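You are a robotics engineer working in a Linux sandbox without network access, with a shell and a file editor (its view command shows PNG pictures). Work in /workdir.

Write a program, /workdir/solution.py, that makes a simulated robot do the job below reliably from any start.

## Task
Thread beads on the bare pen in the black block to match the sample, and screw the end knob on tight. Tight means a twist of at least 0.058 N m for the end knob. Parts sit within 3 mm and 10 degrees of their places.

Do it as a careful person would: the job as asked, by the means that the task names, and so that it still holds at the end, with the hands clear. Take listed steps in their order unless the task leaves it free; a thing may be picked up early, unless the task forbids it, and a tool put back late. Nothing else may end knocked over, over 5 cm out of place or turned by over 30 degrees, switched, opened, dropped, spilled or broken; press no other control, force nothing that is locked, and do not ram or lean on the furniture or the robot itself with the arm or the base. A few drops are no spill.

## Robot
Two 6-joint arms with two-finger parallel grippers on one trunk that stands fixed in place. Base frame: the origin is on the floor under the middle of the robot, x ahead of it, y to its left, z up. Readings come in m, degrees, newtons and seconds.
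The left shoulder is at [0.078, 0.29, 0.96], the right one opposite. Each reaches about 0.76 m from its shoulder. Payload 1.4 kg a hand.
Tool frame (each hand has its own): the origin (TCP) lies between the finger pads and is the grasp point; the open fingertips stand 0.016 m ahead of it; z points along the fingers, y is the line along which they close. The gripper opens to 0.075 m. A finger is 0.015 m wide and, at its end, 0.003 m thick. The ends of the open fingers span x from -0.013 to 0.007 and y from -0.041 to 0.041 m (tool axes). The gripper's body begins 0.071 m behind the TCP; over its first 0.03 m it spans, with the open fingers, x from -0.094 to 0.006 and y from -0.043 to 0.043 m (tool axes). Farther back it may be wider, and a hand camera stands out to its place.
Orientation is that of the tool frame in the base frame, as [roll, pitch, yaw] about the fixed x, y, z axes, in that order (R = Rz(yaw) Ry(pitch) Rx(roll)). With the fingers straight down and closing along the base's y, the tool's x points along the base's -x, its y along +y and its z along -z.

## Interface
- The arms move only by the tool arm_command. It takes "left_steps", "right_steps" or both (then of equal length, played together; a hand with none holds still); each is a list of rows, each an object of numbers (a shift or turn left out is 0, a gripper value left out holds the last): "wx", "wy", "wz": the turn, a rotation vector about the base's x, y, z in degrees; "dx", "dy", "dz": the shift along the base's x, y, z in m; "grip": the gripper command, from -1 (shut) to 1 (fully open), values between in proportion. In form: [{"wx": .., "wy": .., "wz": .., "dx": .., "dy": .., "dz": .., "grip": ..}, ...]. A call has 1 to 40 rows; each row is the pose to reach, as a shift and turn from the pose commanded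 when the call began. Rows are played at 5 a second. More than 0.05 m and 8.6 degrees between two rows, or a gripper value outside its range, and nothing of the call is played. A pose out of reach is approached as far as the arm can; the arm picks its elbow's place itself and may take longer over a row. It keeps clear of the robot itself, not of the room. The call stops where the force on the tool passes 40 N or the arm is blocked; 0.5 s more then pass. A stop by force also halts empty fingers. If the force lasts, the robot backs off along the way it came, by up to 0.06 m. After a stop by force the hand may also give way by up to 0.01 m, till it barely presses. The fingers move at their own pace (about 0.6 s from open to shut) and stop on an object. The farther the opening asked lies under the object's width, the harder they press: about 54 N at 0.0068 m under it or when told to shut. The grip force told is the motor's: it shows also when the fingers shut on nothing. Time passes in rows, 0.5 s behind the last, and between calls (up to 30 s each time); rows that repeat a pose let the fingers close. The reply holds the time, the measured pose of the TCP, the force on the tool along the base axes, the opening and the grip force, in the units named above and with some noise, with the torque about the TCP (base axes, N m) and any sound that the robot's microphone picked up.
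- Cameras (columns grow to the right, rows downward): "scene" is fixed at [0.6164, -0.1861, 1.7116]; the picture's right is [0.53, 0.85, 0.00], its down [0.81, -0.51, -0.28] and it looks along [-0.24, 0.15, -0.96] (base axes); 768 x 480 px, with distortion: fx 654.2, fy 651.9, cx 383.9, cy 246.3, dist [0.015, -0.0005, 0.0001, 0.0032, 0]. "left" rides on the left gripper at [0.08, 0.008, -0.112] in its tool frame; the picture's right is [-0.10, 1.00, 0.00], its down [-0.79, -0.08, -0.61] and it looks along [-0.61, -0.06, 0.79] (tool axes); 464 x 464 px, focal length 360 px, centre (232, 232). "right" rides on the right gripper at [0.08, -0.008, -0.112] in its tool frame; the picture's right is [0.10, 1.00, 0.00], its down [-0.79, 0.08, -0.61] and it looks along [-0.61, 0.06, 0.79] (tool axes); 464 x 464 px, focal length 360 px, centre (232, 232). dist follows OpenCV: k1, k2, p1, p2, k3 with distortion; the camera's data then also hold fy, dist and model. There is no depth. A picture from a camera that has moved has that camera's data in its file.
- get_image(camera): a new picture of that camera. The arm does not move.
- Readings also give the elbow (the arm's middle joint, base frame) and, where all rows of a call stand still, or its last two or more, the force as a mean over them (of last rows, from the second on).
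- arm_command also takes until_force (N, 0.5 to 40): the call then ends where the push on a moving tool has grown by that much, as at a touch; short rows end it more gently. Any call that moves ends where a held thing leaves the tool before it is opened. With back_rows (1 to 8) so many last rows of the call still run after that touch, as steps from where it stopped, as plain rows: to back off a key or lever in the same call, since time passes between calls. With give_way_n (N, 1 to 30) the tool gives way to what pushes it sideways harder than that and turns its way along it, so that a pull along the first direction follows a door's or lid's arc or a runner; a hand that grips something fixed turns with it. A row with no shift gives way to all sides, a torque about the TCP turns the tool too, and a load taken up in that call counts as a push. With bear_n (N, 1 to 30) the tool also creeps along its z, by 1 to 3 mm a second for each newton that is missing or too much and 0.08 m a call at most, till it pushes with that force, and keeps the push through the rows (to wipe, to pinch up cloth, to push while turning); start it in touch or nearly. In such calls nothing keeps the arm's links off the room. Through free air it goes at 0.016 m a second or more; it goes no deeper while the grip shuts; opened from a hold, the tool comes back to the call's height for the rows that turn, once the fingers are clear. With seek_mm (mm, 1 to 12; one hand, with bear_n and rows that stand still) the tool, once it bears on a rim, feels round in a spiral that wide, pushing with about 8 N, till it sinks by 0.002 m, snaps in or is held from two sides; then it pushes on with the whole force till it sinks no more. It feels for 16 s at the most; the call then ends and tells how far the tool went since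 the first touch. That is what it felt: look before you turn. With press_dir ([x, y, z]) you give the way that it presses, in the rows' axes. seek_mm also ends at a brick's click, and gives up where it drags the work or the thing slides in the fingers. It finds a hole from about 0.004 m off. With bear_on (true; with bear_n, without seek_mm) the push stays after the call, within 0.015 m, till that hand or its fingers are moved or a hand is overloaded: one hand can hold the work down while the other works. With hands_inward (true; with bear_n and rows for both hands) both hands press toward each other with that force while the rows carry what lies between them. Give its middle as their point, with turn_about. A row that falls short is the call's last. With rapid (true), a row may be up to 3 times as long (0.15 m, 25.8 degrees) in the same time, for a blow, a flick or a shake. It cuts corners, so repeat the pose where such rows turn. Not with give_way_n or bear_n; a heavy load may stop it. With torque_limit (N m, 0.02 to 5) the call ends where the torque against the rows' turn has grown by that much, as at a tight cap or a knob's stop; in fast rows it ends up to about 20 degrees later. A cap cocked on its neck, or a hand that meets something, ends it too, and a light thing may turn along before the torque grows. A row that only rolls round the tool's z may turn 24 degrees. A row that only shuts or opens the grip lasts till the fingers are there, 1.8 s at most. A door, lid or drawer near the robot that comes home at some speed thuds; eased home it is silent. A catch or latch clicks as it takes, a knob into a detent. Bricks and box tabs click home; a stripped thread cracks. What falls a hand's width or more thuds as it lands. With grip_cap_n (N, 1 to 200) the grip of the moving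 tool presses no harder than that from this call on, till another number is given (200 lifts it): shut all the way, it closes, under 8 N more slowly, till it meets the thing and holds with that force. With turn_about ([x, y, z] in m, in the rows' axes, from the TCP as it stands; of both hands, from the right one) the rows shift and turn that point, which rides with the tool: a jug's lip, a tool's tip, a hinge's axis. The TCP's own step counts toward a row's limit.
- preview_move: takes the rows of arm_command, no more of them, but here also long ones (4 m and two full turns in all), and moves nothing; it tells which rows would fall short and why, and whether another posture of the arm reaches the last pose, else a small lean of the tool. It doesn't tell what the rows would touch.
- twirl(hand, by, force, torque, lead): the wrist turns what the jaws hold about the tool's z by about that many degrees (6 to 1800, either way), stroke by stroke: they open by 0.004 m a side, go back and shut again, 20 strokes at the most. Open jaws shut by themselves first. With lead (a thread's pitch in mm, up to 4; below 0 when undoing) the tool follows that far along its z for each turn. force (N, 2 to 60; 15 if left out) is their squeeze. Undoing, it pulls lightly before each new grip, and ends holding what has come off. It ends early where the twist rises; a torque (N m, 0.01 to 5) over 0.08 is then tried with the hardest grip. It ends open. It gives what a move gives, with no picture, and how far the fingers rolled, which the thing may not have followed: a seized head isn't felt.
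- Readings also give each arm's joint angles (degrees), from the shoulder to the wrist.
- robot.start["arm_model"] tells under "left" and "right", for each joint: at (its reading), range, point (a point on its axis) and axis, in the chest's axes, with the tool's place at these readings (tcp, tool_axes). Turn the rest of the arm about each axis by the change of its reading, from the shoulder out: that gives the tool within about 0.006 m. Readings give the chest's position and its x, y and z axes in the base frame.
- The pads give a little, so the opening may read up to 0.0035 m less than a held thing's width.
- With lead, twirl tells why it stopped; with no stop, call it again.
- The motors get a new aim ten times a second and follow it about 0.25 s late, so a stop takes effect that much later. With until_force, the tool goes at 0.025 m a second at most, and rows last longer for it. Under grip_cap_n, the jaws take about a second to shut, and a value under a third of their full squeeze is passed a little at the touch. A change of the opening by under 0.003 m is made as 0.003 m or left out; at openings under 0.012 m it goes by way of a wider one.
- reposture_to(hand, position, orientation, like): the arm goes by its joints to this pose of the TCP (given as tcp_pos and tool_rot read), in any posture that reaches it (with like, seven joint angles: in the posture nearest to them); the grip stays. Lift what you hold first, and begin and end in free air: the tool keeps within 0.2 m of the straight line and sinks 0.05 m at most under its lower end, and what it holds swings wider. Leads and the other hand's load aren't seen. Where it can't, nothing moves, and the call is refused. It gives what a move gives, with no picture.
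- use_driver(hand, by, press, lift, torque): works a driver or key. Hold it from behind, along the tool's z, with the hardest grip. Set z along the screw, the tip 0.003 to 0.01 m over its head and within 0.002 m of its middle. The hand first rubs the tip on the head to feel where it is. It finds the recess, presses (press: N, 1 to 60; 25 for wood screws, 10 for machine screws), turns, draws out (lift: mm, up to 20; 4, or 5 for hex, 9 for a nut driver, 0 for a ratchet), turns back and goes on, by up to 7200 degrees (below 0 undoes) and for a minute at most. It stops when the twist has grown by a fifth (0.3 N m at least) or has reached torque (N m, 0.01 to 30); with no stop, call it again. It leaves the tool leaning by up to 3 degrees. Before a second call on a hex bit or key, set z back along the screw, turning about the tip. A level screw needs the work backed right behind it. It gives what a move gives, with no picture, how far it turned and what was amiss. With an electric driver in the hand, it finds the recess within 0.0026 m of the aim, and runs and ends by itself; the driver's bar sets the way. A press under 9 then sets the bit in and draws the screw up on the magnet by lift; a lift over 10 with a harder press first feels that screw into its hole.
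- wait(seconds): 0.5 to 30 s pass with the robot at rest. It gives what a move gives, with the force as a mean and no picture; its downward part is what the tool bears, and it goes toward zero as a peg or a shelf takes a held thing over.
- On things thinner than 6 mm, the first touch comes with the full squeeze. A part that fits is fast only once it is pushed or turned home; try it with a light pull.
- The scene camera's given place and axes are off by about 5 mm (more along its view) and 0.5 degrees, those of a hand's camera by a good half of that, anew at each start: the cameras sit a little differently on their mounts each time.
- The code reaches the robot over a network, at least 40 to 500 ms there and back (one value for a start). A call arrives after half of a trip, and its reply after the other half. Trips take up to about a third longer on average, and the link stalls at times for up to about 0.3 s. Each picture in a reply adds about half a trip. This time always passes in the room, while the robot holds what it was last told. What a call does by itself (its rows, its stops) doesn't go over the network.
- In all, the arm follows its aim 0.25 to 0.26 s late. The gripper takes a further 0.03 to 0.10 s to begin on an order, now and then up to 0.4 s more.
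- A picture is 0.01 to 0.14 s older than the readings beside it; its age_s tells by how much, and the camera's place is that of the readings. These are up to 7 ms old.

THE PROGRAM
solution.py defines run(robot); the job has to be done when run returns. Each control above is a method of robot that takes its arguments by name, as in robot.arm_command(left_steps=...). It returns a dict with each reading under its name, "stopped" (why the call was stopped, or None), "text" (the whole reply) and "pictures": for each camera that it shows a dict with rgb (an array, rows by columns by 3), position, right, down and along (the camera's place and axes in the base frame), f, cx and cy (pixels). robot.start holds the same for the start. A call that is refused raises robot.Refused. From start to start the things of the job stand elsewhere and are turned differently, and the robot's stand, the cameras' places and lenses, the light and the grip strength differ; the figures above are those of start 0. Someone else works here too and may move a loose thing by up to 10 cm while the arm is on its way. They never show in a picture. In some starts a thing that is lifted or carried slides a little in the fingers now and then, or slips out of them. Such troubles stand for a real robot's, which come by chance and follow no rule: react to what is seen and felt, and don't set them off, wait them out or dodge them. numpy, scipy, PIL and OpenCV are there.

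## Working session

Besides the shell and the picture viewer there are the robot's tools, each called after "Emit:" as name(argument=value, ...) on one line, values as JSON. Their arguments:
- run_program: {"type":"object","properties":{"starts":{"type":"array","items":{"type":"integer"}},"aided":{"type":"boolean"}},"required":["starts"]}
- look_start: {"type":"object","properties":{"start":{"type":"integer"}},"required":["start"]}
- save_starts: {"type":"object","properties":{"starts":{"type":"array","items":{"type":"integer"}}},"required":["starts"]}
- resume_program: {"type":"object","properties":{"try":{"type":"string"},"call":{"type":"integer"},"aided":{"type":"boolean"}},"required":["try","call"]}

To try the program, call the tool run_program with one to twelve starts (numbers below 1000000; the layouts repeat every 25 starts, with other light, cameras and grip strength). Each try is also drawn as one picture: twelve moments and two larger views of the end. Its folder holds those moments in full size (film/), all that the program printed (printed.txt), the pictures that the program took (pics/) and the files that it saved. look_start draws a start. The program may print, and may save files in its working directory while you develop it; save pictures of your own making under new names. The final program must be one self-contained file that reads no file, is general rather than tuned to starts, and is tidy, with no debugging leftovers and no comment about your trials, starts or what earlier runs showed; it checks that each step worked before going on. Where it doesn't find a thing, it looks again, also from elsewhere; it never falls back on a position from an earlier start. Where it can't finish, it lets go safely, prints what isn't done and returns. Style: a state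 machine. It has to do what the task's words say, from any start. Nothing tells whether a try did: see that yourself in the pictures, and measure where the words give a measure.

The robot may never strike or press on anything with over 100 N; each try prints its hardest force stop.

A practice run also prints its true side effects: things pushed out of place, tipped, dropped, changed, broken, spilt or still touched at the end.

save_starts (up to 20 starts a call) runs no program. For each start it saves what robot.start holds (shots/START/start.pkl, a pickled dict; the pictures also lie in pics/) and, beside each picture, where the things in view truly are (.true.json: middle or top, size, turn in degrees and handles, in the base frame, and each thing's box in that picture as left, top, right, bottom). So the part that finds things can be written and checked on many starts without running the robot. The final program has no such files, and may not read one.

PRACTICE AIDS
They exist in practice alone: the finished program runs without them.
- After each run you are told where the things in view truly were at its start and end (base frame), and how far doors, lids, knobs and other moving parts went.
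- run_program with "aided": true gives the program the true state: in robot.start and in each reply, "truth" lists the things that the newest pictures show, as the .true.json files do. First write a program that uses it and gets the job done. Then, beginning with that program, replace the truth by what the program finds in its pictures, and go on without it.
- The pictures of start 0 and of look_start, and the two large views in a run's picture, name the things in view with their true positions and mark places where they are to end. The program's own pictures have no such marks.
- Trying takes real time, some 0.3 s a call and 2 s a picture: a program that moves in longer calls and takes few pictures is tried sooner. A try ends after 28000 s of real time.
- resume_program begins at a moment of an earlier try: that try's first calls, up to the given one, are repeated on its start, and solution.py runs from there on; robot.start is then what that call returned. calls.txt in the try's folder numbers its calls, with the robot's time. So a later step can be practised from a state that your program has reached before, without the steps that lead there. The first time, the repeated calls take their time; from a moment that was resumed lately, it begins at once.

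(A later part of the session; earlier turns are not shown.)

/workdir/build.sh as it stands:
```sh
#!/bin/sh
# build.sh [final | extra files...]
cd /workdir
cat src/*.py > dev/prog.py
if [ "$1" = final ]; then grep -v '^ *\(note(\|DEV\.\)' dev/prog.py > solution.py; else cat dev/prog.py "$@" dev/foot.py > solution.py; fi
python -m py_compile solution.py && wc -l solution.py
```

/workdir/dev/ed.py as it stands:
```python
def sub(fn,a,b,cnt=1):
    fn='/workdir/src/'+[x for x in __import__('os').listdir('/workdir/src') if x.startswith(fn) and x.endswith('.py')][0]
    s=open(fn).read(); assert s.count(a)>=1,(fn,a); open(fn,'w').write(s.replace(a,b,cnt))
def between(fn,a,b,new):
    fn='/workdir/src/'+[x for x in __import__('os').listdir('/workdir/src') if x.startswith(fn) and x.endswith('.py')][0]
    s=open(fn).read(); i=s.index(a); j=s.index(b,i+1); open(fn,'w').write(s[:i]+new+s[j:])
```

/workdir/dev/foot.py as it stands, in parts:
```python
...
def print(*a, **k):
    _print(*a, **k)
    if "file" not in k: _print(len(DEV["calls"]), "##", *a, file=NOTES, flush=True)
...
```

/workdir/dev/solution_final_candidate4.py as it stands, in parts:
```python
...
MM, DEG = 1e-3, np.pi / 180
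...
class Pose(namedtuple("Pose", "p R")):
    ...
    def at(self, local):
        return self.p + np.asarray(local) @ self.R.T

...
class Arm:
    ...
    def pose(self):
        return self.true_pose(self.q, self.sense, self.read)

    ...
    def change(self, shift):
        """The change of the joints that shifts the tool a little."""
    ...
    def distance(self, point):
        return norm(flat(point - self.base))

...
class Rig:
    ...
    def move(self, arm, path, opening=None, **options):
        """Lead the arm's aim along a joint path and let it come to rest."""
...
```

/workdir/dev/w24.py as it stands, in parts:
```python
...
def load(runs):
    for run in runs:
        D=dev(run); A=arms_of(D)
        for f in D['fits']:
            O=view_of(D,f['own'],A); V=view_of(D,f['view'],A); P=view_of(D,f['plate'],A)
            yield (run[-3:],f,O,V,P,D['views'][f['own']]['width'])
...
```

```bash
cd /workdir/dev; python - <<'E'
from ed import sub
sub('c','''        Friction makes small steps uneven, so each try comes in briskly from above.
        """
        aim = arm.q + arm.change(point - arm.pose.at(offset))
        run_up = arm.run_up(aim)
''','''        Friction makes small steps uneven, so each try comes in briskly from above. The shoulder of a
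        stretched arm sticks the most: unless it is led up first, the hand dips on its way there.
        """
        aim = arm.q + arm.change(point - arm.pose.at(offset))
        run_up, lift = arm.run_up(aim), -SHOULDER * np.interp(arm.distance(point), [0.45, 0.7], [0, 3 * DEG])
''')
sub('c','''            self.move(arm, [aim + part * run_up for part in (1, 1, 2 / 3, 1 / 3, 0)])
''','''            self.move(arm, [arm.aim + lift, aim + run_up + lift, *np.linspace(aim + run_up, aim, 4)])
''')
sub('c','arm.q + np.eye(6)[1] * part * (drag + angle)','arm.q + SHOULDER * part * (drag + angle)')
sub('b','self.q + 0.01 * np.eye(6)[1]','self.q + 0.01 * SHOULDER')
sub('b','''free view, tool frame
''','''free view, tool frame
SHOULDER = np.eye(6)[1]                    # the joint that lowers the whole arm
''')
E
cd ..; ./build.sh final; diff solution.py dev/solution_final_candidate4.py; awk 'length>120' solution.py | wc -l; cp solution.py dev/solution_final_candidate5.py; rm -rf dev/src_candidate5; cp -r src dev/src_candidate5
```

```text
1696 solution.py
116d115
< SHOULDER = np.eye(6)[1]                    # the joint that lowers the whole arm
263c262
<         return (self.true_pose(self.q + 0.01 * SHOULDER).at(offset) - self.true_pose(self.q).at(offset)) / 0.01
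---
>         return (self.true_pose(self.q + 0.01 * np.eye(6)[1]).at(offset) - self.true_pose(self.q).at(offset)) / 0.01
435,436c434
<         Friction makes small steps uneven, so each try comes in briskly from above. The shoulder of a
<         stretched arm sticks the most: unless it is led up first, the hand dips on its way there.
---
>         Friction makes small steps uneven, so each try comes in briskly from above.
439c437
<         run_up, lift = arm.run_up(aim), -SHOULDER * np.interp(arm.distance(point), [0.45, 0.7], [0, 3 * DEG])
---
>         run_up = arm.run_up(aim)
444c442
<             self.move(arm, [arm.aim + lift, aim + run_up + lift, *np.linspace(aim + run_up, aim, 4)])
---
>             self.move(arm, [aim + part * run_up for part in (1, 1, 2 / 3, 1 / 3, 0)])
459c457
<         self.move(arm, [arm.q + SHOULDER * part * (drag + angle) for part in (0.3, 0.5, 0.7, 0.85, 1)])
---
>         self.move(arm, [arm.q + np.eye(6)[1] * part * (drag + angle) for part in (0.3, 0.5, 0.7, 0.85, 1)])
0
```

Emit:
run_program(starts=[4010,4023,4003,4017,4002,4004,4005,4007,4009,4011,4012,4024])

```text
start 4010: the program ran to its end; ended at 2373 s after 1022 calls; force stops 0; side effects: none; picture: runs/077_start4010/film.png
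truly, at the start (base frame, m): gold spacer bead middle [0.733, -0.039, 0.744], turned -95.0 degrees; purple round bead middle [0.38, 0.067, 0.747], turned 104.0 degrees; white faceted bead middle [0.482, 0.04, 0.745], turned -123.0 degrees; pink melon bead middle [0.469, -0.022, 0.748], turned -44.0 degrees; teal round bead middle [0.371, -0.079, 0.747], turned 6.0 degrees; gold spacer bead middle [0.661, 0.0, 0.744], turned -124.0 degrees; end knob middle [0.416, -0.056, 0.748], turned -157.0 degrees; pin board middle [0.529, -0.12, 0.747], turned -90.0 degrees; blue faceted bead middle [0.555, -0.12, 0.755], turned -90.0 degrees; bare pen middle [0.561, 0.01, 0.822], turned -90.0 degrees; pen block middle [0.561, 0.01, 0.764], turned -90.0 degrees; pin board middle [0.529, 0.14, 0.747], turned -90.0 degrees
truly, at the end (base frame, m): gold spacer bead middle [0.569, 0.012, 0.887], turned -65.0 degrees; purple round bead middle [0.569, 0.012, 0.835], turned 61.0 degrees; white faceted bead middle [0.569, 0.012, 0.847], turned -174.0 degrees; pink melon bead middle [0.569, 0.012, 0.86], turned -90.0 degrees; teal round bead middle [0.569, 0.012, 0.876], turned -31.0 degrees; gold spacer bead middle [0.569, 0.012, 0.824], turned -102.0 degrees; end knob middle [0.569, 0.012, 0.898], turned 55.0 degrees
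sample: gold, purple, white, pink, teal, gold, knob
the gold is on the rod
the purple is on the rod
the white is on the rod
the pink is on the rod
the teal is on the rod
the gold is on the rod
the knob is on the rod
the knob's twist is 0.006 N m
the knob's twist is 0.029 N m
the knob's twist is 0.026 N m
the knob's twist is 0.036 N m
the knob's twist is 0.034 N m
the knob's twist is 0.054 N m
the knob's twist is 0.062 N m
the knob's twist is 0.076 N m
the knob's twist is 0.069 N m
the knob's twist is 0.072 N m
done: the beads match the sample and the knob is tight

start 4023: the program ran to its end; ended at 2371 s after 908 calls; force stops 0; side effects: none; picture: runs/077_start4023/film.png
truly, at the start (base frame, m): gold spacer bead middle [0.467, 0.161, 0.744], turned 157.0 degrees; purple round bead middle [0.548, 0.212, 0.747], turned 56.0 degrees; white faceted bead middle [0.431, -0.087, 0.745], turned -147.0 degrees; pink melon bead middle [0.428, 0.121, 0.748], turned 150.0 degrees; teal round bead middle [0.5, 0.353, 0.747], turned 84.0 degrees; gold spacer bead middle [0.586, 0.043, 0.744], turned -161.0 degrees; end knob middle [0.705, -0.036, 0.748], turned -112.0 degrees; pin board middle [0.529, 0.24, 0.747], turned -90.0 degrees; bare pen middle [0.561, 0.11, 0.822], turned -90.0 degrees; pen block middle [0.561, 0.11, 0.764], turned -90.0 degrees; pin board middle [0.529, -0.02, 0.747], turned -90.0 degrees; yellow round bead middle [0.607, 0.24, 0.757], turned -90.0 degrees; blue faceted bead middle [0.555, -0.02, 0.755], turned -90.0 degrees; sliding lid middle [0.516, 0.512, 0.749], turned 0.0 degrees; sample stand middle [0.706, 0.274, 0.823], turned -88.0 degrees
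truly, at the end (base frame, m): gold spacer bead middle [0.566, 0.111, 0.824], turned 91.0 degrees; purple round bead middle [0.566, 0.111, 0.835], turned 75.0 degrees; white faceted bead middle [0.566, 0.111, 0.847], turned -160.0 degrees; pink melon bead middle [0.566, 0.111, 0.86], turned 91.0 degrees; teal round bead middle [0.566, 0.111, 0.876], turned -11.0 degrees; gold spacer bead middle [0.566, 0.111, 0.887], turned -161.0 degrees; end knob middle [0.566, 0.111, 0.898], turned -158.0 degrees
sample: gold, purple, white, pink, teal, gold, knob
the gold is on the rod
the purple is on the rod
pick: the fingers do not hold the white
the white is on the rod
the pink is on the rod
the teal is on the rod
the gold is on the rod
the knob is on the rod
the knob's twist is 0.020 N m
the knob's twist is 0.042 N m
the knob's twist is 0.038 N m
the knob's twist is 0.068 N m
the knob's twist is 0.057 N m
the knob's twist is 0.078 N m
the knob's twist is 0.083 N m
done: the beads match the sample and the knob is tight

start 4003: the program ran to its end; ended at 2215 s after 914 calls; force stops 0; side effects: none; picture: runs/077_start4003/film.png
truly, at the start (base frame, m): gold spacer bead middle [0.586, -0.136, 0.744], turned -146.0 degrees; purple round bead middle [0.538, 0.203, 0.747], turned 83.0 degrees; white faceted bead middle [0.439, -0.036, 0.745], turned 118.0 degrees; pink melon bead middle [0.443, 0.07, 0.748], turned 35.0 degrees; teal round bead middle [0.41, 0.029, 0.747], turned 28.0 degrees; gold spacer bead middle [0.489, -0.034, 0.744], turned 12.0 degrees; end knob middle [0.525, 0.027, 0.748], turned -166.0 degrees; pin board middle [0.416, 0.19, 0.747], turned -45.0 degrees; bare pen middle [0.531, 0.121, 0.822], turned -45.0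 degrees; yellow round bead middle [0.472, 0.245, 0.757], turned -45.0 degrees; pen block middle [0.531, 0.121, 0.764], turned -45.0 degrees; sample stand middle [0.475, 0.35, 0.823], turned -49.0 degrees; pin board middle [0.6, 0.006, 0.747], turned -45.0 degrees; blue faceted bead middle [0.619, 0.025, 0.755], turned -45.0 degrees
truly, at the end (base frame, m): gold spacer bead middle [0.532, 0.12, 0.887], turned -124.0 degrees; purple round bead middle [0.532, 0.12, 0.835], turned 15.0 degrees; white faceted bead middle [0.532, 0.12, 0.847], turned 88.0 degrees; pink melon bead middle [0.532, 0.12, 0.86], turned -4.0 degrees; teal round bead middle [0.532, 0.12, 0.876], turned -5.0 degrees; gold spacer bead middle [0.531, 0.12, 0.824], turned -18.0 degrees; end knob middle [0.532, 0.12, 0.898], turned 45.0 degrees
sample: gold, purple, white, pink, teal, gold, knob
the gold is on the rod
the purple is on the rod
the white is on the rod
the pink is on the rod
the teal is on the rod
the gold is on the rod
the knob is on the rod
the knob's twist is 0.018 N m
the knob's twist is 0.033 N m
the knob's twist is 0.034 N m
the knob's twist is 0.046 N m
the knob's twist is 0.074 N m
the knob's twist is 0.071 N m
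the knob's twist is 0.068 N m
done: the beads match the sample and the knob is tight

start 4017: the program ran to its end; ended at 2599 s after 1023 calls; force stops 0; side effects: none; picture: runs/077_start4017/film.png
truly, at the start (base frame, m): gold spacer bead middle [0.494, 0.131, 0.744], turned -143.0 degrees; purple round bead middle [0.62, 0.134, 0.747], turned -54.0 degrees; white faceted bead middle [0.448, 0.077, 0.745], turned -22.0 degrees; pink melon bead middle [0.469, 0.273, 0.748], turned 37.0 degrees; teal round bead middle [0.522, -0.098, 0.747], turned 75.0 degrees; gold spacer bead middle [0.645, 0.054, 0.744], turned 49.0 degrees; end knob middle [0.491, -0.191, 0.748], turned -168.0 degrees; pin board middle [0.547, -0.06, 0.747], turned -93.0 degrees; blue faceted bead middle [0.573, -0.061, 0.755], turned -93.0 degrees; bare pen middle [0.561, 0.06, 0.822], turned -90.0 degrees; sliding lid middle [0.516, 0.462, 0.749], turned 0.0 degrees; pen block middle [0.561, 0.06, 0.764], turned -90.0 degrees
truly, at the end (base frame, m): gold spacer bead middle [0.561, 0.059, 0.824], turned 145.0 degrees; purple round bead middle [0.561, 0.059, 0.835], turned -61.0 degrees; white faceted bead middle [0.561, 0.059, 0.847], turned -68.0 degrees; pink melon bead middle [0.562, 0.059, 0.86], turned -38.0 degrees; teal round bead middle [0.562, 0.059, 0.876], turned 31.0 degrees; gold spacer bead middle [0.562, 0.059, 0.887], turned 25.0 degrees; end knob middle [0.562, 0.059, 0.898], turned 90.0 degrees
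sample: gold, purple, white, pink, teal, gold, knob
the gold is on the rod
the purple is on the rod
the white is on the rod
the pink is on the rod
the teal is on the rod
pick: the fingers do not get to the part
pick: the fingers do not get to the part
pick: the fingers do not get to the part
pick: the fingers do not get to the part
the gold is on the rod
the knob is on the rod
the knob's twist is 0.032 N m
the knob's twist is 0.040 N m
the knob's twist is 0.055 N m
the knob's twist is 0.082 N m
the knob's twist is 0.090 N m
done: the beads match the sample and the knob is tight

start 4002: the program ran to its end; ended at 2162 s after 905 calls; force stops 0; side effects: none; picture: runs/077_start4002/film.png
truly, at the start (base frame, m): gold spacer bead middle [0.271, -0.001, 0.744], turned 160.0 degrees; purple round bead middle [0.276, 0.064, 0.747], turned 37.0 degrees; white faceted bead middle [0.346, -0.12, 0.745], turned 10.0 degrees; pink melon bead middle [0.291, -0.22, 0.748], turned 38.0 degrees; teal round bead middle [0.376, -0.075, 0.747], turned -141.0 degrees; gold spacer bead middle [0.603, -0.096, 0.744], turned -130.0 degrees; end knob middle [0.434, 0.038, 0.748], turned -144.0 degrees; pin board middle [0.429, -0.17, 0.747], turned -90.0 degrees; bare pen middle [0.461, -0.04, 0.822], turned -90.0 degrees; blue faceted bead middle [0.455, -0.17, 0.755], turned -90.0 degrees; pin board middle [0.429, 0.09, 0.747], turned -90.0 degrees; pen block middle [0.461, -0.04, 0.764], turned -90.0 degrees; yellow round bead middle [0.507, 0.09, 0.757], turned -90.0 degrees; sample stand middle [0.566, 0.192, 0.823], turned -55.0 degrees; sliding lid middle [0.416, 0.362, 0.749], turned 0.0 degrees
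truly, at the end (base frame, m): gold spacer bead middle [0.463, -0.039, 0.887], turned 131.0 degrees; purple round bead middle [0.463, -0.039, 0.835], turned 21.0 degrees; white faceted bead middle [0.463, -0.039, 0.847], turned -6.0 degrees; pink melon bead middle [0.463, -0.039, 0.86], turned 29.0 degrees; teal round bead middle [0.463, -0.039, 0.876], turned -139.0 degrees; gold spacer bead middle [0.463, -0.039, 0.824], turned -106.0 degrees; end knob middle [0.463, -0.038, 0.898], turned 95.0 degrees
sample: gold, purple, white, pink, teal, gold, knob
the gold is on the rod
the purple is on the rod
the white is on the rod
the pink is on the rod
the teal is on the rod
the gold is on the rod
the knob is on the rod
the knob's twist is 0.030 N m
the knob's twist is 0.045 N m
the knob's twist is 0.030 N m
the knob's twist is 0.048 N m
the knob's twist is 0.067 N m
the knob's twist is 0.064 N m
the knob's twist is 0.057 N m
the knob's twist is 0.068 N m
the knob's twist is 0.056 N m
the knob's twist is 0.076 N m
done: the beads match the sample and the knob is tight

start 4004: the program ran to its end; ended at 2436 s after 958 calls; force stops 0; side effects: none; picture: runs/077_start4004/film.png
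truly, at the start (base frame, m): gold spacer bead middle [0.362, -0.196, 0.744], turned 24.0 degrees; purple round bead middle [0.293, 0.108, 0.747], turned -106.0 degrees; white faceted bead middle [0.281, 0.036, 0.745], turned -172.0 degrees; pink melon bead middle [0.38, 0.065, 0.748], turned -6.0 degrees; teal round bead middle [0.424, 0.299, 0.747], turned -112.0 degrees; gold spacer bead middle [0.403, 0.141, 0.744], turned 85.0 degrees; end knob middle [0.558, -0.045, 0.748], turned 156.0 degrees; bare pen middle [0.461, 0.06, 0.822], turned -90.0 degrees; pin board middle [0.429, -0.07, 0.747], turned -90.0 degrees; pin board middle [0.429, 0.19, 0.747], turned -90.0 degrees; blue faceted bead middle [0.455, -0.07, 0.755], turned -90.0 degrees; pen block middle [0.461, 0.06, 0.764], turned -90.0 degrees; yellow round bead middle [0.507, 0.19, 0.757], turned -90.0 degrees; sample stand middle [0.614, 0.231, 0.823], turned -64.0 degrees; sliding lid middle [0.416, 0.462, 0.749], turned 0.0 degrees
truly, at the end (base frame, m): gold spacer bead middle [0.462, 0.059, 0.824], turned 24.0 degrees; purple round bead middle [0.463, 0.059, 0.835], turned -103.0 degrees; white faceted bead middle [0.462, 0.059, 0.847], turned -170.0 degrees; pink melon bead middle [0.462, 0.059, 0.86], turned -29.0 degrees; teal round bead middle [0.462, 0.059, 0.876], turned -173.0 degrees; gold spacer bead middle [0.462, 0.059, 0.887], turned 83.0 degrees; end knob middle [0.462, 0.059, 0.898], turned 100.0 degrees
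sample: gold, purple, white, pink, teal, gold, knob
the gold is on the rod
the purple is on the rod
the white is on the rod
the pink is on the rod
the teal is on the rod
the gold is on the rod
the knob is on the rod
the knob's twist is 0.012 N m
the knob's twist is 0.029 N m
the knob's twist is 0.037 N m
the knob's twist is 0.058 N m
the knob's twist is 0.051 N m
the knob's twist is 0.044 N m
the knob's twist is 0.073 N m
the knob's twist is 0.069 N m
the knob's twist is 0.068 N m
done: the beads match the sample and the knob is tight

start 4005: the program ran to its end; ended at 2636 s after 981 calls; force stops 0; side effects: none; picture: runs/077_start4005/film.png
truly, at the start (base frame, m): gold spacer bead middle [0.312, 0.256, 0.744], turned 74.0 degrees; purple round bead middle [0.34, 0.06, 0.747], turned 3.0 degrees; white faceted bead middle [0.564, -0.025, 0.745], turned 15.0 degrees; pink melon bead middle [0.243, -0.045, 0.748], turned -62.0 degrees; teal round bead middle [0.518, -0.003, 0.747], turned -174.0 degrees; gold spacer bead middle [0.383, 0.019, 0.744], turned -133.0 degrees; end knob middle [0.48, -0.144, 0.748], turned 179.0 degrees; bare pen middle [0.461, 0.06, 0.822], turned -90.0 degrees; pin board middle [0.429, 0.19, 0.747], turned -90.0 degrees; pen block middle [0.461, 0.06, 0.764], turned -90.0 degrees; pin board middle [0.429, -0.07, 0.747], turned -90.0 degrees; sample stand middle [0.411, 0.319, 0.823], turned -62.0 degrees; blue faceted bead middle [0.455, -0.07, 0.755], turned -90.0 degrees; yellow round bead middle [0.507, 0.19, 0.757], turned -90.0 degrees; sliding lid middle [0.416, 0.462, 0.749], turned 0.0 degrees
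truly, at the end (base frame, m): gold spacer bead middle [0.466, 0.057, 0.887], turned 67.0 degrees; purple round bead middle [0.465, 0.058, 0.835], turned -18.0 degrees; white faceted bead middle [0.465, 0.057, 0.847], turned 38.0 degrees; pink melon bead middle [0.466, 0.057, 0.86], turned -65.0 degrees; teal round bead middle [0.466, 0.057, 0.876], turned 170.0 degrees; gold spacer bead middle [0.465, 0.058, 0.824], turned -150.0 degrees; end knob middle [0.466, 0.057, 0.898], turned 99.0 degrees
sample: gold, purple, white, pink, teal, gold, knob
the gold is on the rod
the purple is on the rod
the white is on the rod
pick: the pink is no longer where it was
the pink is on the rod
the teal is on the rod
the gold is on the rod
the knob is on the rod
the knob's twist is 0.043 N m
the knob's twist is 0.045 N m
the knob's twist is 0.050 N m
the knob's twist is 0.058 N m
the knob's twist is 0.066 N m
the knob's twist is 0.066 N m
the knob's twist is 0.078 N m
done: the beads match the sample and the knob is tight

start 4007: the program ran to its end; ended at 2399 s after 938 calls; force stops 0; side effects: none; picture: runs/077_start4007/film.png
truly, at the start (base frame, m): gold spacer bead middle [0.652, -0.031, 0.744], turned -115.0 degrees; purple round bead middle [0.438, -0.063, 0.747], turned 80.0 degrees; white faceted bead middle [0.368, 0.166, 0.745], turned 50.0 degrees; pink melon bead middle [0.541, -0.262, 0.748], turned -140.0 degrees; teal round bead middle [0.355, -0.054, 0.747], turned 56.0 degrees; gold spacer bead middle [0.401, 0.036, 0.744], turned -142.0 degrees; end knob middle [0.325, -0.117, 0.748], turned -27.0 degrees; pin board middle [0.479, 0.09, 0.747], turned -90.0 degrees; bare pen middle [0.511, -0.04, 0.822], turned -90.0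 degrees; pin board middle [0.479, -0.17, 0.747], turned -90.0 degrees; blue faceted bead middle [0.505, -0.17, 0.755], turned -90.0 degrees; pen block middle [0.511, -0.04, 0.764], turned -90.0 degrees; yellow round bead middle [0.557, 0.09, 0.757], turned -90.0 degrees; sample stand middle [0.59, 0.204, 0.823], turned -71.0 degrees; sliding lid middle [0.466, 0.362, 0.749], turned 0.0 degrees
truly, at the end (base frame, m): gold spacer bead middle [0.514, -0.039, 0.887], turned -102.0 degrees; purple round bead middle [0.514, -0.039, 0.835], turned 56.0 degrees; white faceted bead middle [0.514, -0.039, 0.847], turned 6.0 degrees; pink melon bead middle [0.514, -0.039, 0.86], turned -98.0 degrees; teal round bead middle [0.514, -0.039, 0.876], turned 35.0 degrees; gold spacer bead middle [0.514, -0.039, 0.824], turned -140.0 degrees; end knob middle [0.514, -0.039, 0.898], turned -140.0 degrees
sample: gold, purple, white, pink, teal, gold, knob
the gold is on the rod
the purple is on the rod
the white is on the rod
the pink is on the rod
the teal is on the rod
the gold is on the rod
pick: the knob is no longer where it was
the knob is on the rod
the knob's twist is 0.033 N m
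the knob's twist is 0.038 N m
the knob's twist is 0.052 N m
the knob's twist is 0.055 N m
the knob's twist is 0.064 N m
the knob's twist is 0.075 N m
the knob's twist is 0.050 N m
the knob's twist is 0.076 N m
done: the beads match the sample and the knob is tight

start 4009: the program ran to its end; ended at 2111 s after 918 calls; force stops 0; side effects: none; picture: runs/077_start4009/film.png
truly, at the start (base frame, m): gold spacer bead middle [0.555, -0.182, 0.744], turned 132.0 degrees; purple round bead middle [0.454, 0.133, 0.747], turned 79.0 degrees; white faceted bead middle [0.39, -0.138, 0.745], turned -135.0 degrees; pink melon bead middle [0.666, 0.044, 0.748], turned 155.0 degrees; teal round bead middle [0.374, 0.138, 0.747], turned 167.0 degrees; gold spacer bead middle [0.497, 0.056, 0.744], turned -125.0 degrees; end knob middle [0.462, 0.075, 0.748], turned -123.0 degrees; pin board middle [0.529, -0.07, 0.747], turned -90.0 degrees; blue faceted bead middle [0.555, -0.07, 0.755], turned -90.0 degrees; sliding lid middle [0.516, 0.462, 0.749], turned 0.0 degrees; sample stand middle [0.525, 0.319, 0.823], turned -71.0 degrees; bare pen middle [0.561, 0.06, 0.822], turned -90.0 degrees; pen block middle [0.561, 0.06, 0.764], turned -90.0 degrees
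truly, at the end (base frame, m): gold spacer bead middle [0.562, 0.059, 0.887], turned 170.0 degrees; purple round bead middle [0.562, 0.059, 0.835], turned -3.0 degrees; white faceted bead middle [0.561, 0.059, 0.847], turned -159.0 degrees; pink melon bead middle [0.561, 0.059, 0.86], turned 129.0 degrees; teal round bead middle [0.562, 0.059, 0.876], turned 114.0 degrees; gold spacer bead middle [0.561, 0.059, 0.824], turned -175.0 degrees; end knob middle [0.562, 0.06, 0.898], turned 64.0 degrees
sample: gold, purple, white, pink, teal, gold, knob
the gold is on the rod
the purple is on the rod
the white is on the rod
the pink is on the rod
the teal is on the rod
the gold is on the rod
the knob is on the rod
the knob's twist is -0.004 N m
the knob's twist is 0.037 N m
the knob's twist is 0.060 N m
the knob's twist is 0.058 N m
the knob's twist is 0.082 N m
the knob's twist is 0.095 N m
done: the beads match the sample and the knob is tight

start 4011: the program ran to its end; ended at 2769 s after 1200 calls; force stops 0; side effects: none; picture: runs/077_start4011/film.png
truly, at the start (base frame, m): gold spacer bead middle [0.682, -0.056, 0.744], turned 156.0 degrees; purple round bead middle [0.36, -0.141, 0.747], turned -87.0 degrees; white faceted bead middle [0.388, -0.069, 0.745], turned 74.0 degrees; pink melon bead middle [0.677, 0.057, 0.748], turned -72.0 degrees; teal round bead middle [0.49, -0.252, 0.747], turned 58.0 degrees; gold spacer bead middle [0.469, -0.056, 0.744], turned 72.0 degrees; end knob middle [0.44, 0.055, 0.748], turned 84.0 degrees; sliding lid middle [0.516, 0.412, 0.749], turned 0.0 degrees; pin board middle [0.529, -0.12, 0.747], turned -90.0 degrees; blue faceted bead middle [0.555, -0.12, 0.755], turned -90.0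 degrees; bare pen middle [0.561, 0.01, 0.822], turned -90.0 degrees; wooden bead case middle [0.576, 0.63, 0.761], turned -90.0 degrees; pen block middle [0.561, 0.01, 0.764], turned -90.0 degrees
truly, at the end (base frame, m): gold spacer bead middle [0.563, 0.009, 0.887], turned -166.0 degrees; purple round bead middle [0.563, 0.009, 0.835], turned -49.0 degrees; white faceted bead middle [0.563, 0.009, 0.847], turned 86.0 degrees; pink melon bead middle [0.563, 0.009, 0.86], turned -128.0 degrees; teal round bead middle [0.563, 0.009, 0.876], turned 94.0 degrees; gold spacer bead middle [0.564, 0.009, 0.824], turned 94.0 degrees; end knob middle [0.564, 0.009, 0.898], turned -39.0 degrees
sample: gold, purple, white, pink, teal, gold, knob
the gold is on the rod
pick: the purple is no longer where it was
the purple is on the rod
the white is on the rod
the pink is on the rod
the teal is on the rod
the gold is on the rod
the knob is on the rod
the knob's twist is -0.005 N m
the knob's twist is -0.001 N m
the knob's twist is 0.013 N m
the knob's twist is 0.029 N m
the knob's twist is 0.026 N m
the knob's twist is 0.052 N m
the knob's twist is 0.051 N m
the knob's twist is 0.053 N m
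the knob's twist is 0.052 N m
the knob's twist is 0.054 N m
the knob's twist is 0.045 N m
the knob's twist is 0.045 N m
the knob's twist is 0.047 N m
the knob's twist is 0.077 N m
the knob's twist is 0.071 N m
the knob's twist is 0.060 N m
the knob's twist is 0.066 N m
done: the beads match the sample and the knob is tight

start 4012: the program ran to its end; ended at 2750 s after 1023 calls; force stops 0; side effects: none; picture: runs/077_start4012/film.png
truly, at the start (base frame, m): gold spacer bead middle [0.221, -0.375, 0.744], turned -118.0 degrees; purple round bead middle [0.299, -0.249, 0.747], turned -26.0 degrees; white faceted bead middle [0.357, -0.409, 0.755], turned -130.0 degrees; pink melon bead middle [0.497, -0.348, 0.748], turned 24.0 degrees; teal round bead middle [0.352, -0.289, 0.747], turned 77.0 degrees; gold spacer bead middle [0.536, -0.061, 0.744], turned -76.0 degrees; end knob middle [0.355, -0.19, 0.748], turned 61.0 degrees; pin board middle [0.325, -0.353, 0.747], turned -135.0 degrees; blue faceted bead middle [0.343, -0.371, 0.755], turned -135.0 degrees; bare pen middle [0.439, -0.284, 0.822], turned -135.0 degrees; pen block middle [0.439, -0.284, 0.764], turned -135.0 degrees; pin board middle [0.508, -0.169, 0.747], turned -135.0 degrees; yellow round bead middle [0.564, -0.224, 0.757], turned -135.0 degrees
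truly, at the end (base frame, m): gold spacer bead middle [0.441, -0.284, 0.887], turned -52.0 degrees; purple round bead middle [0.441, -0.284, 0.835], turned -36.0 degrees; white faceted bead middle [0.441, -0.284, 0.847], turned -54.0 degrees; pink melon bead middle [0.441, -0.284, 0.86], turned 19.0 degrees; teal round bead middle [0.441, -0.284, 0.876], turned 102.0 degrees; gold spacer bead middle [0.441, -0.283, 0.824], turned -50.0 degrees; end knob middle [0.44, -0.283, 0.898], turned -13.0 degrees
sample: gold, purple, white, pink, teal, gold, knob
the gold is on the rod
the purple is on the rod
align: the white did not go onto the rod
align: the part does not line up with the rod
align: the white did not go onto the rod
the white is on the rod
the pink is on the rod
the teal is on the rod
the gold is on the rod
the knob is on the rod
the knob's twist is 0.041 N m
the knob's twist is 0.045 N m
the knob's twist is 0.055 N m
the knob's twist is 0.073 N m
the knob's twist is 0.069 N m
the knob's twist is 0.077 N m
done: the beads match the sample and the knob is tight

start 4024: the program ran to its end; ended at 2235 s after 928 calls; force stops 0; side effects: none; picture: runs/077_start4024/film.png
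truly, at the start (base frame, m): gold spacer bead middle [0.362, -0.092, 0.744], turned 177.0 degrees; purple round bead middle [0.365, -0.307, 0.747], turned 129.0 degrees; white faceted bead middle [0.41, -0.448, 0.745], turned 149.0 degrees; pink melon bead middle [0.228, -0.21, 0.748], turned 70.0 degrees; teal round bead middle [0.292, -0.173, 0.747], turned 64.0 degrees; gold spacer bead middle [0.361, -0.163, 0.744], turned -169.0 degrees; end knob middle [0.402, -0.198, 0.748], turned 53.0 degrees; blue faceted bead middle [0.343, -0.371, 0.755], turned -135.0 degrees; pin board middle [0.324, -0.353, 0.747], turned -135.0 degrees; bare pen middle [0.439, -0.284, 0.822], turned -135.0 degrees; pen block middle [0.439, -0.284, 0.764], turned -135.0 degrees; pin board middle [0.508, -0.169, 0.747], turned -135.0 degrees; yellow round bead middle [0.564, -0.224, 0.757], turned -135.0 degrees
truly, at the end (base frame, m): gold spacer bead middle [0.44, -0.285, 0.887], turned -153.0 degrees; purple round bead middle [0.44, -0.284, 0.835], turned -165.0 degrees; white faceted bead middle [0.44, -0.284, 0.847], turned -93.0 degrees; pink melon bead middle [0.44, -0.284, 0.86], turned 26.0 degrees; teal round bead middle [0.44, -0.285, 0.876], turned 70.0 degrees; gold spacer bead middle [0.44, -0.284, 0.824], turned -126.0 degrees; end knob middle [0.44, -0.284, 0.898], turned 4.0 degrees
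sample: gold, purple, white, pink, teal, gold, knob
the gold is on the rod
the purple is on the rod
the white is on the rod
choose: no pink is in view
align: the part does not line up with the rod
the pink is on the rod
the teal is on the rod
the gold is on the rod
the knob is on the rod
the knob's twist is 0.024 N m
the knob's twist is 0.026 N m
the knob's twist is 0.052 N m
the knob's twist is 0.031 N m
the knob's twist is 0.071 N m
the knob's twist is 0.056 N m
the knob's twist is 0.061 N m
the knob's twist is 0.087 N m
done: the beads match the sample and the knob is tight
```

```bash
cd /workdir; python - <<'E'
import json,glob,numpy as np
fs=sorted(glob.glob('runs/077_start4017/pics/*.json'),key=lambda f:int(f.split('/')[-1].split('_')[0]))
for i,f in enumerate(fs):
    d=json.load(open(f)); p=d['position']
    if p[2]<0.9 and i>70: print(i,f.split('/')[-1][:-5],p,np.round(d['along'],2))
E
```

```text
73 267_left [0.5624, 0.1655, 0.8551] [ 0.56 -0.79 -0.25]
74 274_left [0.565, 0.1665, 0.7937] [ 0.57 -0.79 -0.24]
85 315_left [0.563, 0.1663, 0.8572] [ 0.56 -0.79 -0.24]
86 323_left [0.5665, 0.166, 0.7924] [ 0.56 -0.8  -0.23]
97 363_left [0.5621, 0.1664, 0.8549] [ 0.56 -0.79 -0.25]
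98 369_left [0.5657, 0.1678, 0.7925] [ 0.57 -0.79 -0.23]
109 410_left [0.5615, 0.1678, 0.855] [ 0.56 -0.79 -0.25]
110 417_left [0.5654, 0.1657, 0.7928] [ 0.56 -0.79 -0.23]
121 456_left [0.5621, 0.1673, 0.8552] [ 0.56 -0.79 -0.25]
122 462_left [0.5653, 0.1667, 0.7962] [ 0.56 -0.79 -0.26]
131 497_left [0.3963, -0.0818, 0.8398] [ 0.63 -0.77 -0.12]
132 503_left [0.3971, -0.0795, 0.7794] [ 0.63 -0.77 -0.12]
```

```bash
cd /workdir; python - <<'E'
import cv2,numpy as np
ids=[267,274,323,369,417,462]
ims=[cv2.imread(f'runs/077_start4017/pics/{i}_left.png') for i in ids]
ims=[cv2.resize(x,(400,400)) for x in ims]
cv2.imwrite('dev/a.png',np.vstack([np.hstack(ims[:3]),np.hstack(ims[3:])]))
E
awk '$1>=264 && $1<=290' runs/077_start4017/calls.txt | awk '{printf "%s:%s:%s  ", $1,$2,substr($4,1,5)}'; echo;  awk '$1>=454 && $1<=476' runs/077_start4017/calls.txt | awk '{printf "%s:%s:%s  ", $1,$2,substr($4,1,5)}'; python - <<'E'
import json,glob,numpy as np
fs=sorted(glob.glob('/workdir/runs/070_start3017/pics/*.json'),key=lambda f:int(f.split('/')[-1].split('_')[0]))
print()
for i,f in enumerate(fs):
    d=json.load(open(f)); p=d['position']
    if p[2]<0.9 and i>70: print(i,f.split('/')[-1][:-5],p,np.round(d['along'],2))
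E
```

```text
264:736.8:get_i  265:740.2:arm_c  266:740.3:get_i  267:752.1:arm_c  268:760.8:arm_c  269:764.2:arm_c  270:764.3:get_i  271:768.5:arm_c  272:772.0:arm_c  273:775.2:arm_c  274:777.0:arm_c  275:778.9:arm_c  276:780.7:arm_c  277:780.8:get_i  278:784.6:arm_c  279:788.0:arm_c  280:791.4:arm_c  281:795.2:arm_c  282:798.6:arm_c  283:802.0:arm_c  284:805.5:arm_c  285:806.3:repos  286:807.6:arm_c  287:813.4:arm_c  288:814.2:repos  289:815.5:arm_c  290:824.2:arm_c  
454:1312.1:arm_c  455:1318.4:arm_c  456:1325.0:arm_c  457:1331.7:arm_c  458:1331.8:get_i  459:1335.0:arm_c  460:1335.1:get_i  461:1335.3:get_i  462:1338.7:arm_c  463:1341.9:arm_c  464:1342.0:get_i  465:1342.2:get_i  466:1344.2:arm_c  467:1345.5:arm_c  468:1345.6:get_i  469:1347.5:arm_c  470:1348.6:arm_c  471:1350.0:arm_c  472:1352.4:arm_c  473:1358.9:arm_c  474:1365.8:arm_c  475:1374.0:arm_c  476:1374.2:get_i  
72 266_right [0.5106, -0.2448, 0.8283] [ 0.06  1.   -0.04]
73 271_right [0.511, -0.2452, 0.7723] [ 0.06  1.   -0.04]
88 336_left [0.5592, 0.1666, 0.8488] [ 0.55 -0.79 -0.26]
89 342_left [0.5652, 0.1655, 0.7956] [ 0.56 -0.79 -0.25]
96 373_left [0.3968, -0.0809, 0.8375] [ 0.63 -0.77 -0.13]
97 378_left [0.3974, -0.0817, 0.7803] [ 0.63 -0.77 -0.13]
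```

View /workdir/dev/a.png

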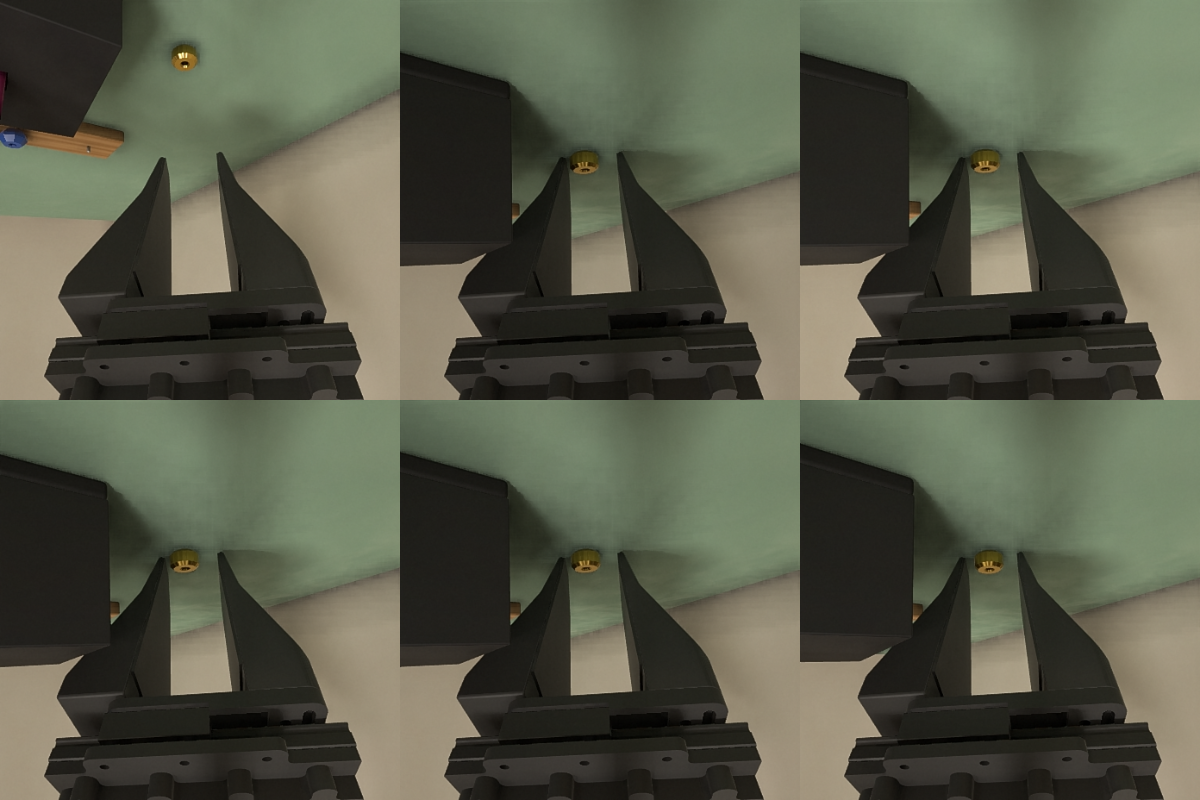

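```bash
cd /workdir; cat dev/x_noscrew.py; ./build.sh dev/x_noscrew.py
```

```text
def screw(self): return self.finish
Job.screw = screw
1754 solution.py
```

Emit:
run_program(starts=[4017,4042,4067], aided=true)

```text
start 4017: the program ran to its end; ended at 812 s after 302 calls; force stops 0; side effects: none; picture: runs/078_start4017/film.png
truly, at the start (base frame, m): gold spacer bead middle [0.494, 0.131, 0.744], turned -143.0 degrees; purple round bead middle [0.62, 0.134, 0.747], turned -54.0 degrees; white faceted bead middle [0.448, 0.077, 0.745], turned -22.0 degrees; pink melon bead middle [0.469, 0.273, 0.748], turned 37.0 degrees; teal round bead middle [0.522, -0.098, 0.747], turned 75.0 degrees; gold spacer bead middle [0.645, 0.054, 0.744], turned 49.0 degrees; end knob middle [0.491, -0.191, 0.748], turned -168.0 degrees; pin board middle [0.547, -0.06, 0.747], turned -93.0 degrees; blue faceted bead middle [0.573, -0.061, 0.755], turned -93.0 degrees; bare pen middle [0.561, 0.06, 0.822], turned -90.0 degrees; sliding lid middle [0.516, 0.462, 0.749], turned 0.0 degrees; pen block middle [0.561, 0.06, 0.764], turned -90.0 degrees
truly, at the end (base frame, m): gold spacer bead middle [0.56, 0.06, 0.824], turned 152.0 degrees; purple round bead middle [0.56, 0.06, 0.835], turned -52.0 degrees; white faceted bead middle [0.56, 0.059, 0.847], turned -57.0 degrees; pink melon bead middle [0.561, 0.059, 0.86], turned -25.0 degrees; teal round bead middle [0.56, 0.06, 0.876], turned 47.0 degrees; gold spacer bead middle [0.56, 0.06, 0.887], turned 46.0 degrees; end knob middle [0.561, 0.059, 0.901], turned 175.0 degrees
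sample: gold, purple, white, pink, teal, gold, knob
the gold is on the rod
the purple is on the rod
the white is on the rod
the pink is on the rod
the teal is on the rod
the gold is on the rod
the knob is on the rod
not done: tightening the knob, the check against the sample
calls 302 views 86 real 347 cpu 23 rss 297 (-1, -1) (-1, -1)

start 4042: the program ran to its end; ended at 1335 s after 466 calls; force stops 0; side effects: none; picture: runs/078_start4042/film.png
truly, at the start (base frame, m): gold spacer bead middle [0.494, 0.131, 0.744], turned -143.0 degrees; purple round bead middle [0.62, 0.134, 0.747], turned -54.0 degrees; white faceted bead middle [0.448, 0.077, 0.745], turned -22.0 degrees; pink melon bead middle [0.469, 0.273, 0.748], turned 37.0 degrees; teal round bead middle [0.522, -0.098, 0.747], turned 75.0 degrees; end knob middle [0.491, -0.191, 0.748], turned -168.0 degrees; sliding lid middle [0.516, 0.462, 0.749], turned 0.0 degrees; pin board middle [0.547, -0.06, 0.747], turned -93.0 degrees; bare pen middle [0.561, 0.06, 0.822], turned -90.0 degrees; blue faceted bead middle [0.573, -0.061, 0.755], turned -93.0 degrees; pen block middle [0.561, 0.06, 0.764], turned -90.0 degrees
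truly, at the end (base frame, m): gold spacer bead middle [0.56, 0.06, 0.824], turned 176.0 degrees; purple round bead middle [0.56, 0.06, 0.835], turned -54.0 degrees; white faceted bead middle [0.56, 0.06, 0.847], turned -57.0 degrees; pink melon bead middle [0.56, 0.06, 0.86], turned -26.0 degrees; teal round bead middle [0.56, 0.059, 0.876], turned 56.0 degrees; gold spacer bead middle [0.56, 0.059, 0.887], turned 47.0 degrees; end knob middle [0.56, 0.059, 0.901], turned 176.0 degrees
sample: gold, purple, white, pink, teal, gold, knob
pick: the gold is no longer where it was
the gold is on the rod
the purple is on the rod
the white is on the rod
the pink is on the rod
the teal is on the rod
pick: the fingers do not get to the part
pick: the fingers do not get to the part
pick: a place is out of the left arm's reach
the gold is on the rod
the knob is on the rod
not done: tightening the knob, the check against the sample
calls 466 views 136 real 526 cpu 41 rss 300 (-1, -1) (-1, -1)

start 4067: the program ran to its end; ended at 1149 s after 401 calls; force stops 0; side effects: none; picture: runs/078_start4067/film.png
truly, at the start (base frame, m): gold spacer bead middle [0.494, 0.131, 0.744], turned -143.0 degrees; purple round bead middle [0.62, 0.134, 0.747], turned -54.0 degrees; white faceted bead middle [0.448, 0.077, 0.745], turned -22.0 degrees; pink melon bead middle [0.469, 0.273, 0.748], turned 37.0 degrees; teal round bead middle [0.522, -0.098, 0.747], turned 75.0 degrees; gold spacer bead middle [0.645, 0.054, 0.744], turned 49.0 degrees; end knob middle [0.491, -0.191, 0.748], turned -168.0 degrees; pin board middle [0.529, 0.19, 0.747], turned -90.0 degrees; bare pen middle [0.561, 0.06, 0.822], turned -90.0 degrees; pen block middle [0.561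, 0.06, 0.764], turned -90.0 degrees; yellow round bead middle [0.607, 0.19, 0.757], turned -90.0 degrees; pin board middle [0.547, -0.06, 0.747], turned -93.0 degrees; blue faceted bead middle [0.573, -0.061, 0.755], turned -93.0 degrees
truly, at the end (base frame, m): gold spacer bead middle [0.56, 0.059, 0.824], turned -166.0 degrees; purple round bead middle [0.561, 0.059, 0.835], turned -54.0 degrees; white faceted bead middle [0.561, 0.059, 0.847], turned -56.0 degrees; pink melon bead middle [0.56, 0.058, 0.86], turned -26.0 degrees; teal round bead middle [0.56, 0.058, 0.876], turned 47.0 degrees; gold spacer bead middle [0.561, 0.058, 0.887], turned 46.0 degrees; end knob middle [0.561, 0.058, 0.901], turned 175.0 degrees
sample: gold, purple, white, pink, teal, gold, knob
pick: the gold is no longer where it was
the gold is on the rod
the purple is on the rod
the white is on the rod
the pink is on the rod
the teal is on the rod
pick: a place is out of the left arm's reach
the gold is on the rod
the knob is on the rod
not done: tightening the knob, the check against the sample
calls 401 views 116 real 465 cpu 35 rss 298 (-1, -1) (-1, -1)
```

```bash
cd /workdir; for r in 4042 4067 4017; do echo == $r; awk '/chose \[ *64/{f=1} f' runs/078_start$r/notes.txt | awk '/thread/{exit} 1' | grep -E "chose|land|touch|sight" | cut -c1-130 | head -48; done
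```

```text
== 4042
263   chose [641.4  51.3 744. ] left -30.000000000000004 38.0 24.800000000000004 room -2.7
266   sight 83 gold [640.6  51.3 744. ] 1.00 0.16 [-1.5 -0.5]
267     land [0.5 3.3 3.3] [-0.5  3.7  0. ]
268     land [ 0.4  0.1 -5.3] [ 2.  -0.4  0. ]
269     land [-1.6  0.4 -4.9] [-0.2 -0.1  0. ]
270     land [-0.4  0.  -1.8] [ 0.1 -0.1  0. ]
271     land [0.2 0.5 0.4] [0.1 0.5 0. ]
272     touch 0.75 739.6 [-10.8, 3.2, 3.0]
273     touch -0.14 739.2 [-9.2, 2.6, 3.8]
274   sight 84 gold [640.2  51.1 743.2] 0.86 0.64 [-1.3 -0.8]
275     land [-1.7  0.3 -3.8] [-0.5 -0.2  0. ]
276     land [-1.7  0.7 -3.6] [-0.6  0.3  0. ]
277     land [-2.   0.4 -4. ] [-0.7 -0.1  0. ]
278     land [-2.8  0.6 -3.6] [-1.7  0.2  0. ]
279     land [-1.8  0.3 -4.6] [-0.3 -0.2  0. ]
280     land [-2.9  0.3 -3.8] [-1.7 -0.1  0. ]
281     land [-3.   0.4 -4.3] [-1.6 -0.1  0. ]
308   chose [641.8  51.  744. ] left -29.999999999999996 38.0 24.800000000000004 room -2.6
312   sight 95 gold [641.7  50.8 744. ] 1.00 0.12 [-0.5  0.2]
313     land [ 1.8  2.9 -2.8] [2.6 2.6 0. ]
314     land [-1.7  1.  -2.5] [-1.   0.8  0. ]
315     land [ 0.3 -0.5 -1. ] [ 0.6 -0.7  0. ]
316     touch 0.89 740.2 [6.8, -1.6, 3.5]
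317     touch 0.70 739.3 [-12.6, 4.7, 4.5]
318     touch 0.26 739.1 [4.3, -0.7, 4.8]
319   sight 96 gold [639.9  49.4 743.1] 1.00 0.67 [-5.8 -0.5]
320     land [ 0.1 -1.  -3.6] [ 1.3 -1.4  0. ]
321     land [-2.6  0.4 -1.3] [-2.2  0.2  0. ]
322     land [-4.9  0.8 -0.3] [-4.8  0.8  0. ]
323     land [-0.4 -0.3 -4.2] [ 0.9 -0.8  0. ]
324     land [-1.4  0.3 -3.7] [-0.2 -0.2  0. ]
325     land [-3.   1.5 -2.8] [-2.1  1.2  0. ]
326     land [-1.6 -0.5 -4.1] [-0.2 -1.   0. ]
353   chose [641.8  51.4 744. ] left -29.999999999999996 38.0 24.800000000000004 room -2.6
358   sight 107 gold [641.9  50.7 744. ] 1.00 0.11 [-0.8  1. ]
384   chose [642.2  51.  744. ] left -29.99999999999999 38.0 24.800000000000004 room -2.5
388   sight 118 gold [641.8  50.7 744. ] 1.00 0.14 [-1.2  0.2]
389     land [ 1.2  2.9 -1.6] [1.6 2.7 0. ]
390     land [-0.4 -0.5  0.7] [-0.6 -0.4  0. ]
391     land [ 0.1  0.9 -2. ] [0.8 0.7 0. ]
392     touch 1.31 740.5 [8.1, -1.9, 2.3]
393     touch -0.17 739.1 [5.2, -2.4, 4.0]
394   sight 119 gold [640.5  50.5 743.1] 0.95 0.61 [-3.3 -1.3]
395     land [-1.8  0.4 -4.1] [-0.5 -0.1  0. ]
396     land [-1.1  0.1 -1.3] [-0.7 -0.1  0. ]
397     land [-1.1  0.8 -1.6] [-0.6  0.6  0. ]
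398     land [-0.3 -0.3 -3.4] [ 0.8 -0.7  0. ]
399     land [-1.3  0.2 -3. ] [-0.3 -0.2  0. ]
== 4067
283   chose [642.   51.1 744. ] left -29.999999999999996 38.0 24.800000000000004 room -2.6
287   sight 87 gold [643.4  48.7 744. ] 1.00 0.15 [-0.1  3.9]
288     land [ 1.5  2.9 -2.1] [2.1 2.7 0. ]
289     land [ 1.5 -0.2  2.1] [0.8 0.  0. ]
316   chose [642.5  50.7 744. ] left -29.999999999999996 38.0 24.800000000000004 room -2.4
320   sight 98 gold [643.3  50.  744. ] 1.00 0.16 [0.7 1.5]
321     land [ 0.5  2.9 -3.3] [1.4 2.6 0. ]
322     land [ 1.8 -1.3  1.3] [ 1.4 -1.2  0. ]
323     land [-1.7  1.5 -1.4] [-1.2  1.4  0. ]
324     touch 1.32 740.0 [-4.4, 1.0, 3.4]
325     touch 0.20 739.2 [-1.5, 1.6, 5.1]
326   sight 99 gold [641.   51.2 743.2] 0.97 0.46 [-3.2 -3. ]
327     land [-0.9  0.4 -2.8] [0.  0.1 0. ]
328     land [ 0.1  0.  -1.8] [ 0.7 -0.2  0. ]
329     land [-1.  -0.6 -0.3] [-0.9 -0.6  0. ]
== 4017
220   chose [640.4  50.7 744. ] left -30.000000000000004 38.0 24.800000000000004 room -2.9
224   sight 70 gold [641.1  51.  744. ] 1.00 0.16 [1.5 0.2]
225     land [ 0.1  3.1 -1.4] [0.5 3.  0. ]
226     land [2.3 0.1 0. ] [2.3 0.1 0. ]
227     land [-2.4  0.2 -1.1] [-2.1  0.1  0. ]
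228     touch -0.14 738.7 [-2.3, -1.2, 2.7]
229   sight 71 gold [640.6  51.4 742.7] 0.98 0.56 [-0.7 -1.9]
230     land [-1.7  1.5 -1.6] [-1.2  1.3  0. ]
231     land [ 0.9 -0.9 -3.4] [ 2.  -1.3  0. ]
232     land [-0.   0.2 -2. ] [ 0.6 -0.1  0. ]
233     land [-1.2 -0.4 -1.1] [-0.8 -0.5  0. ]
234     land [-1.2 -0.5 -0.6] [-1.  -0.6  0. ]
```

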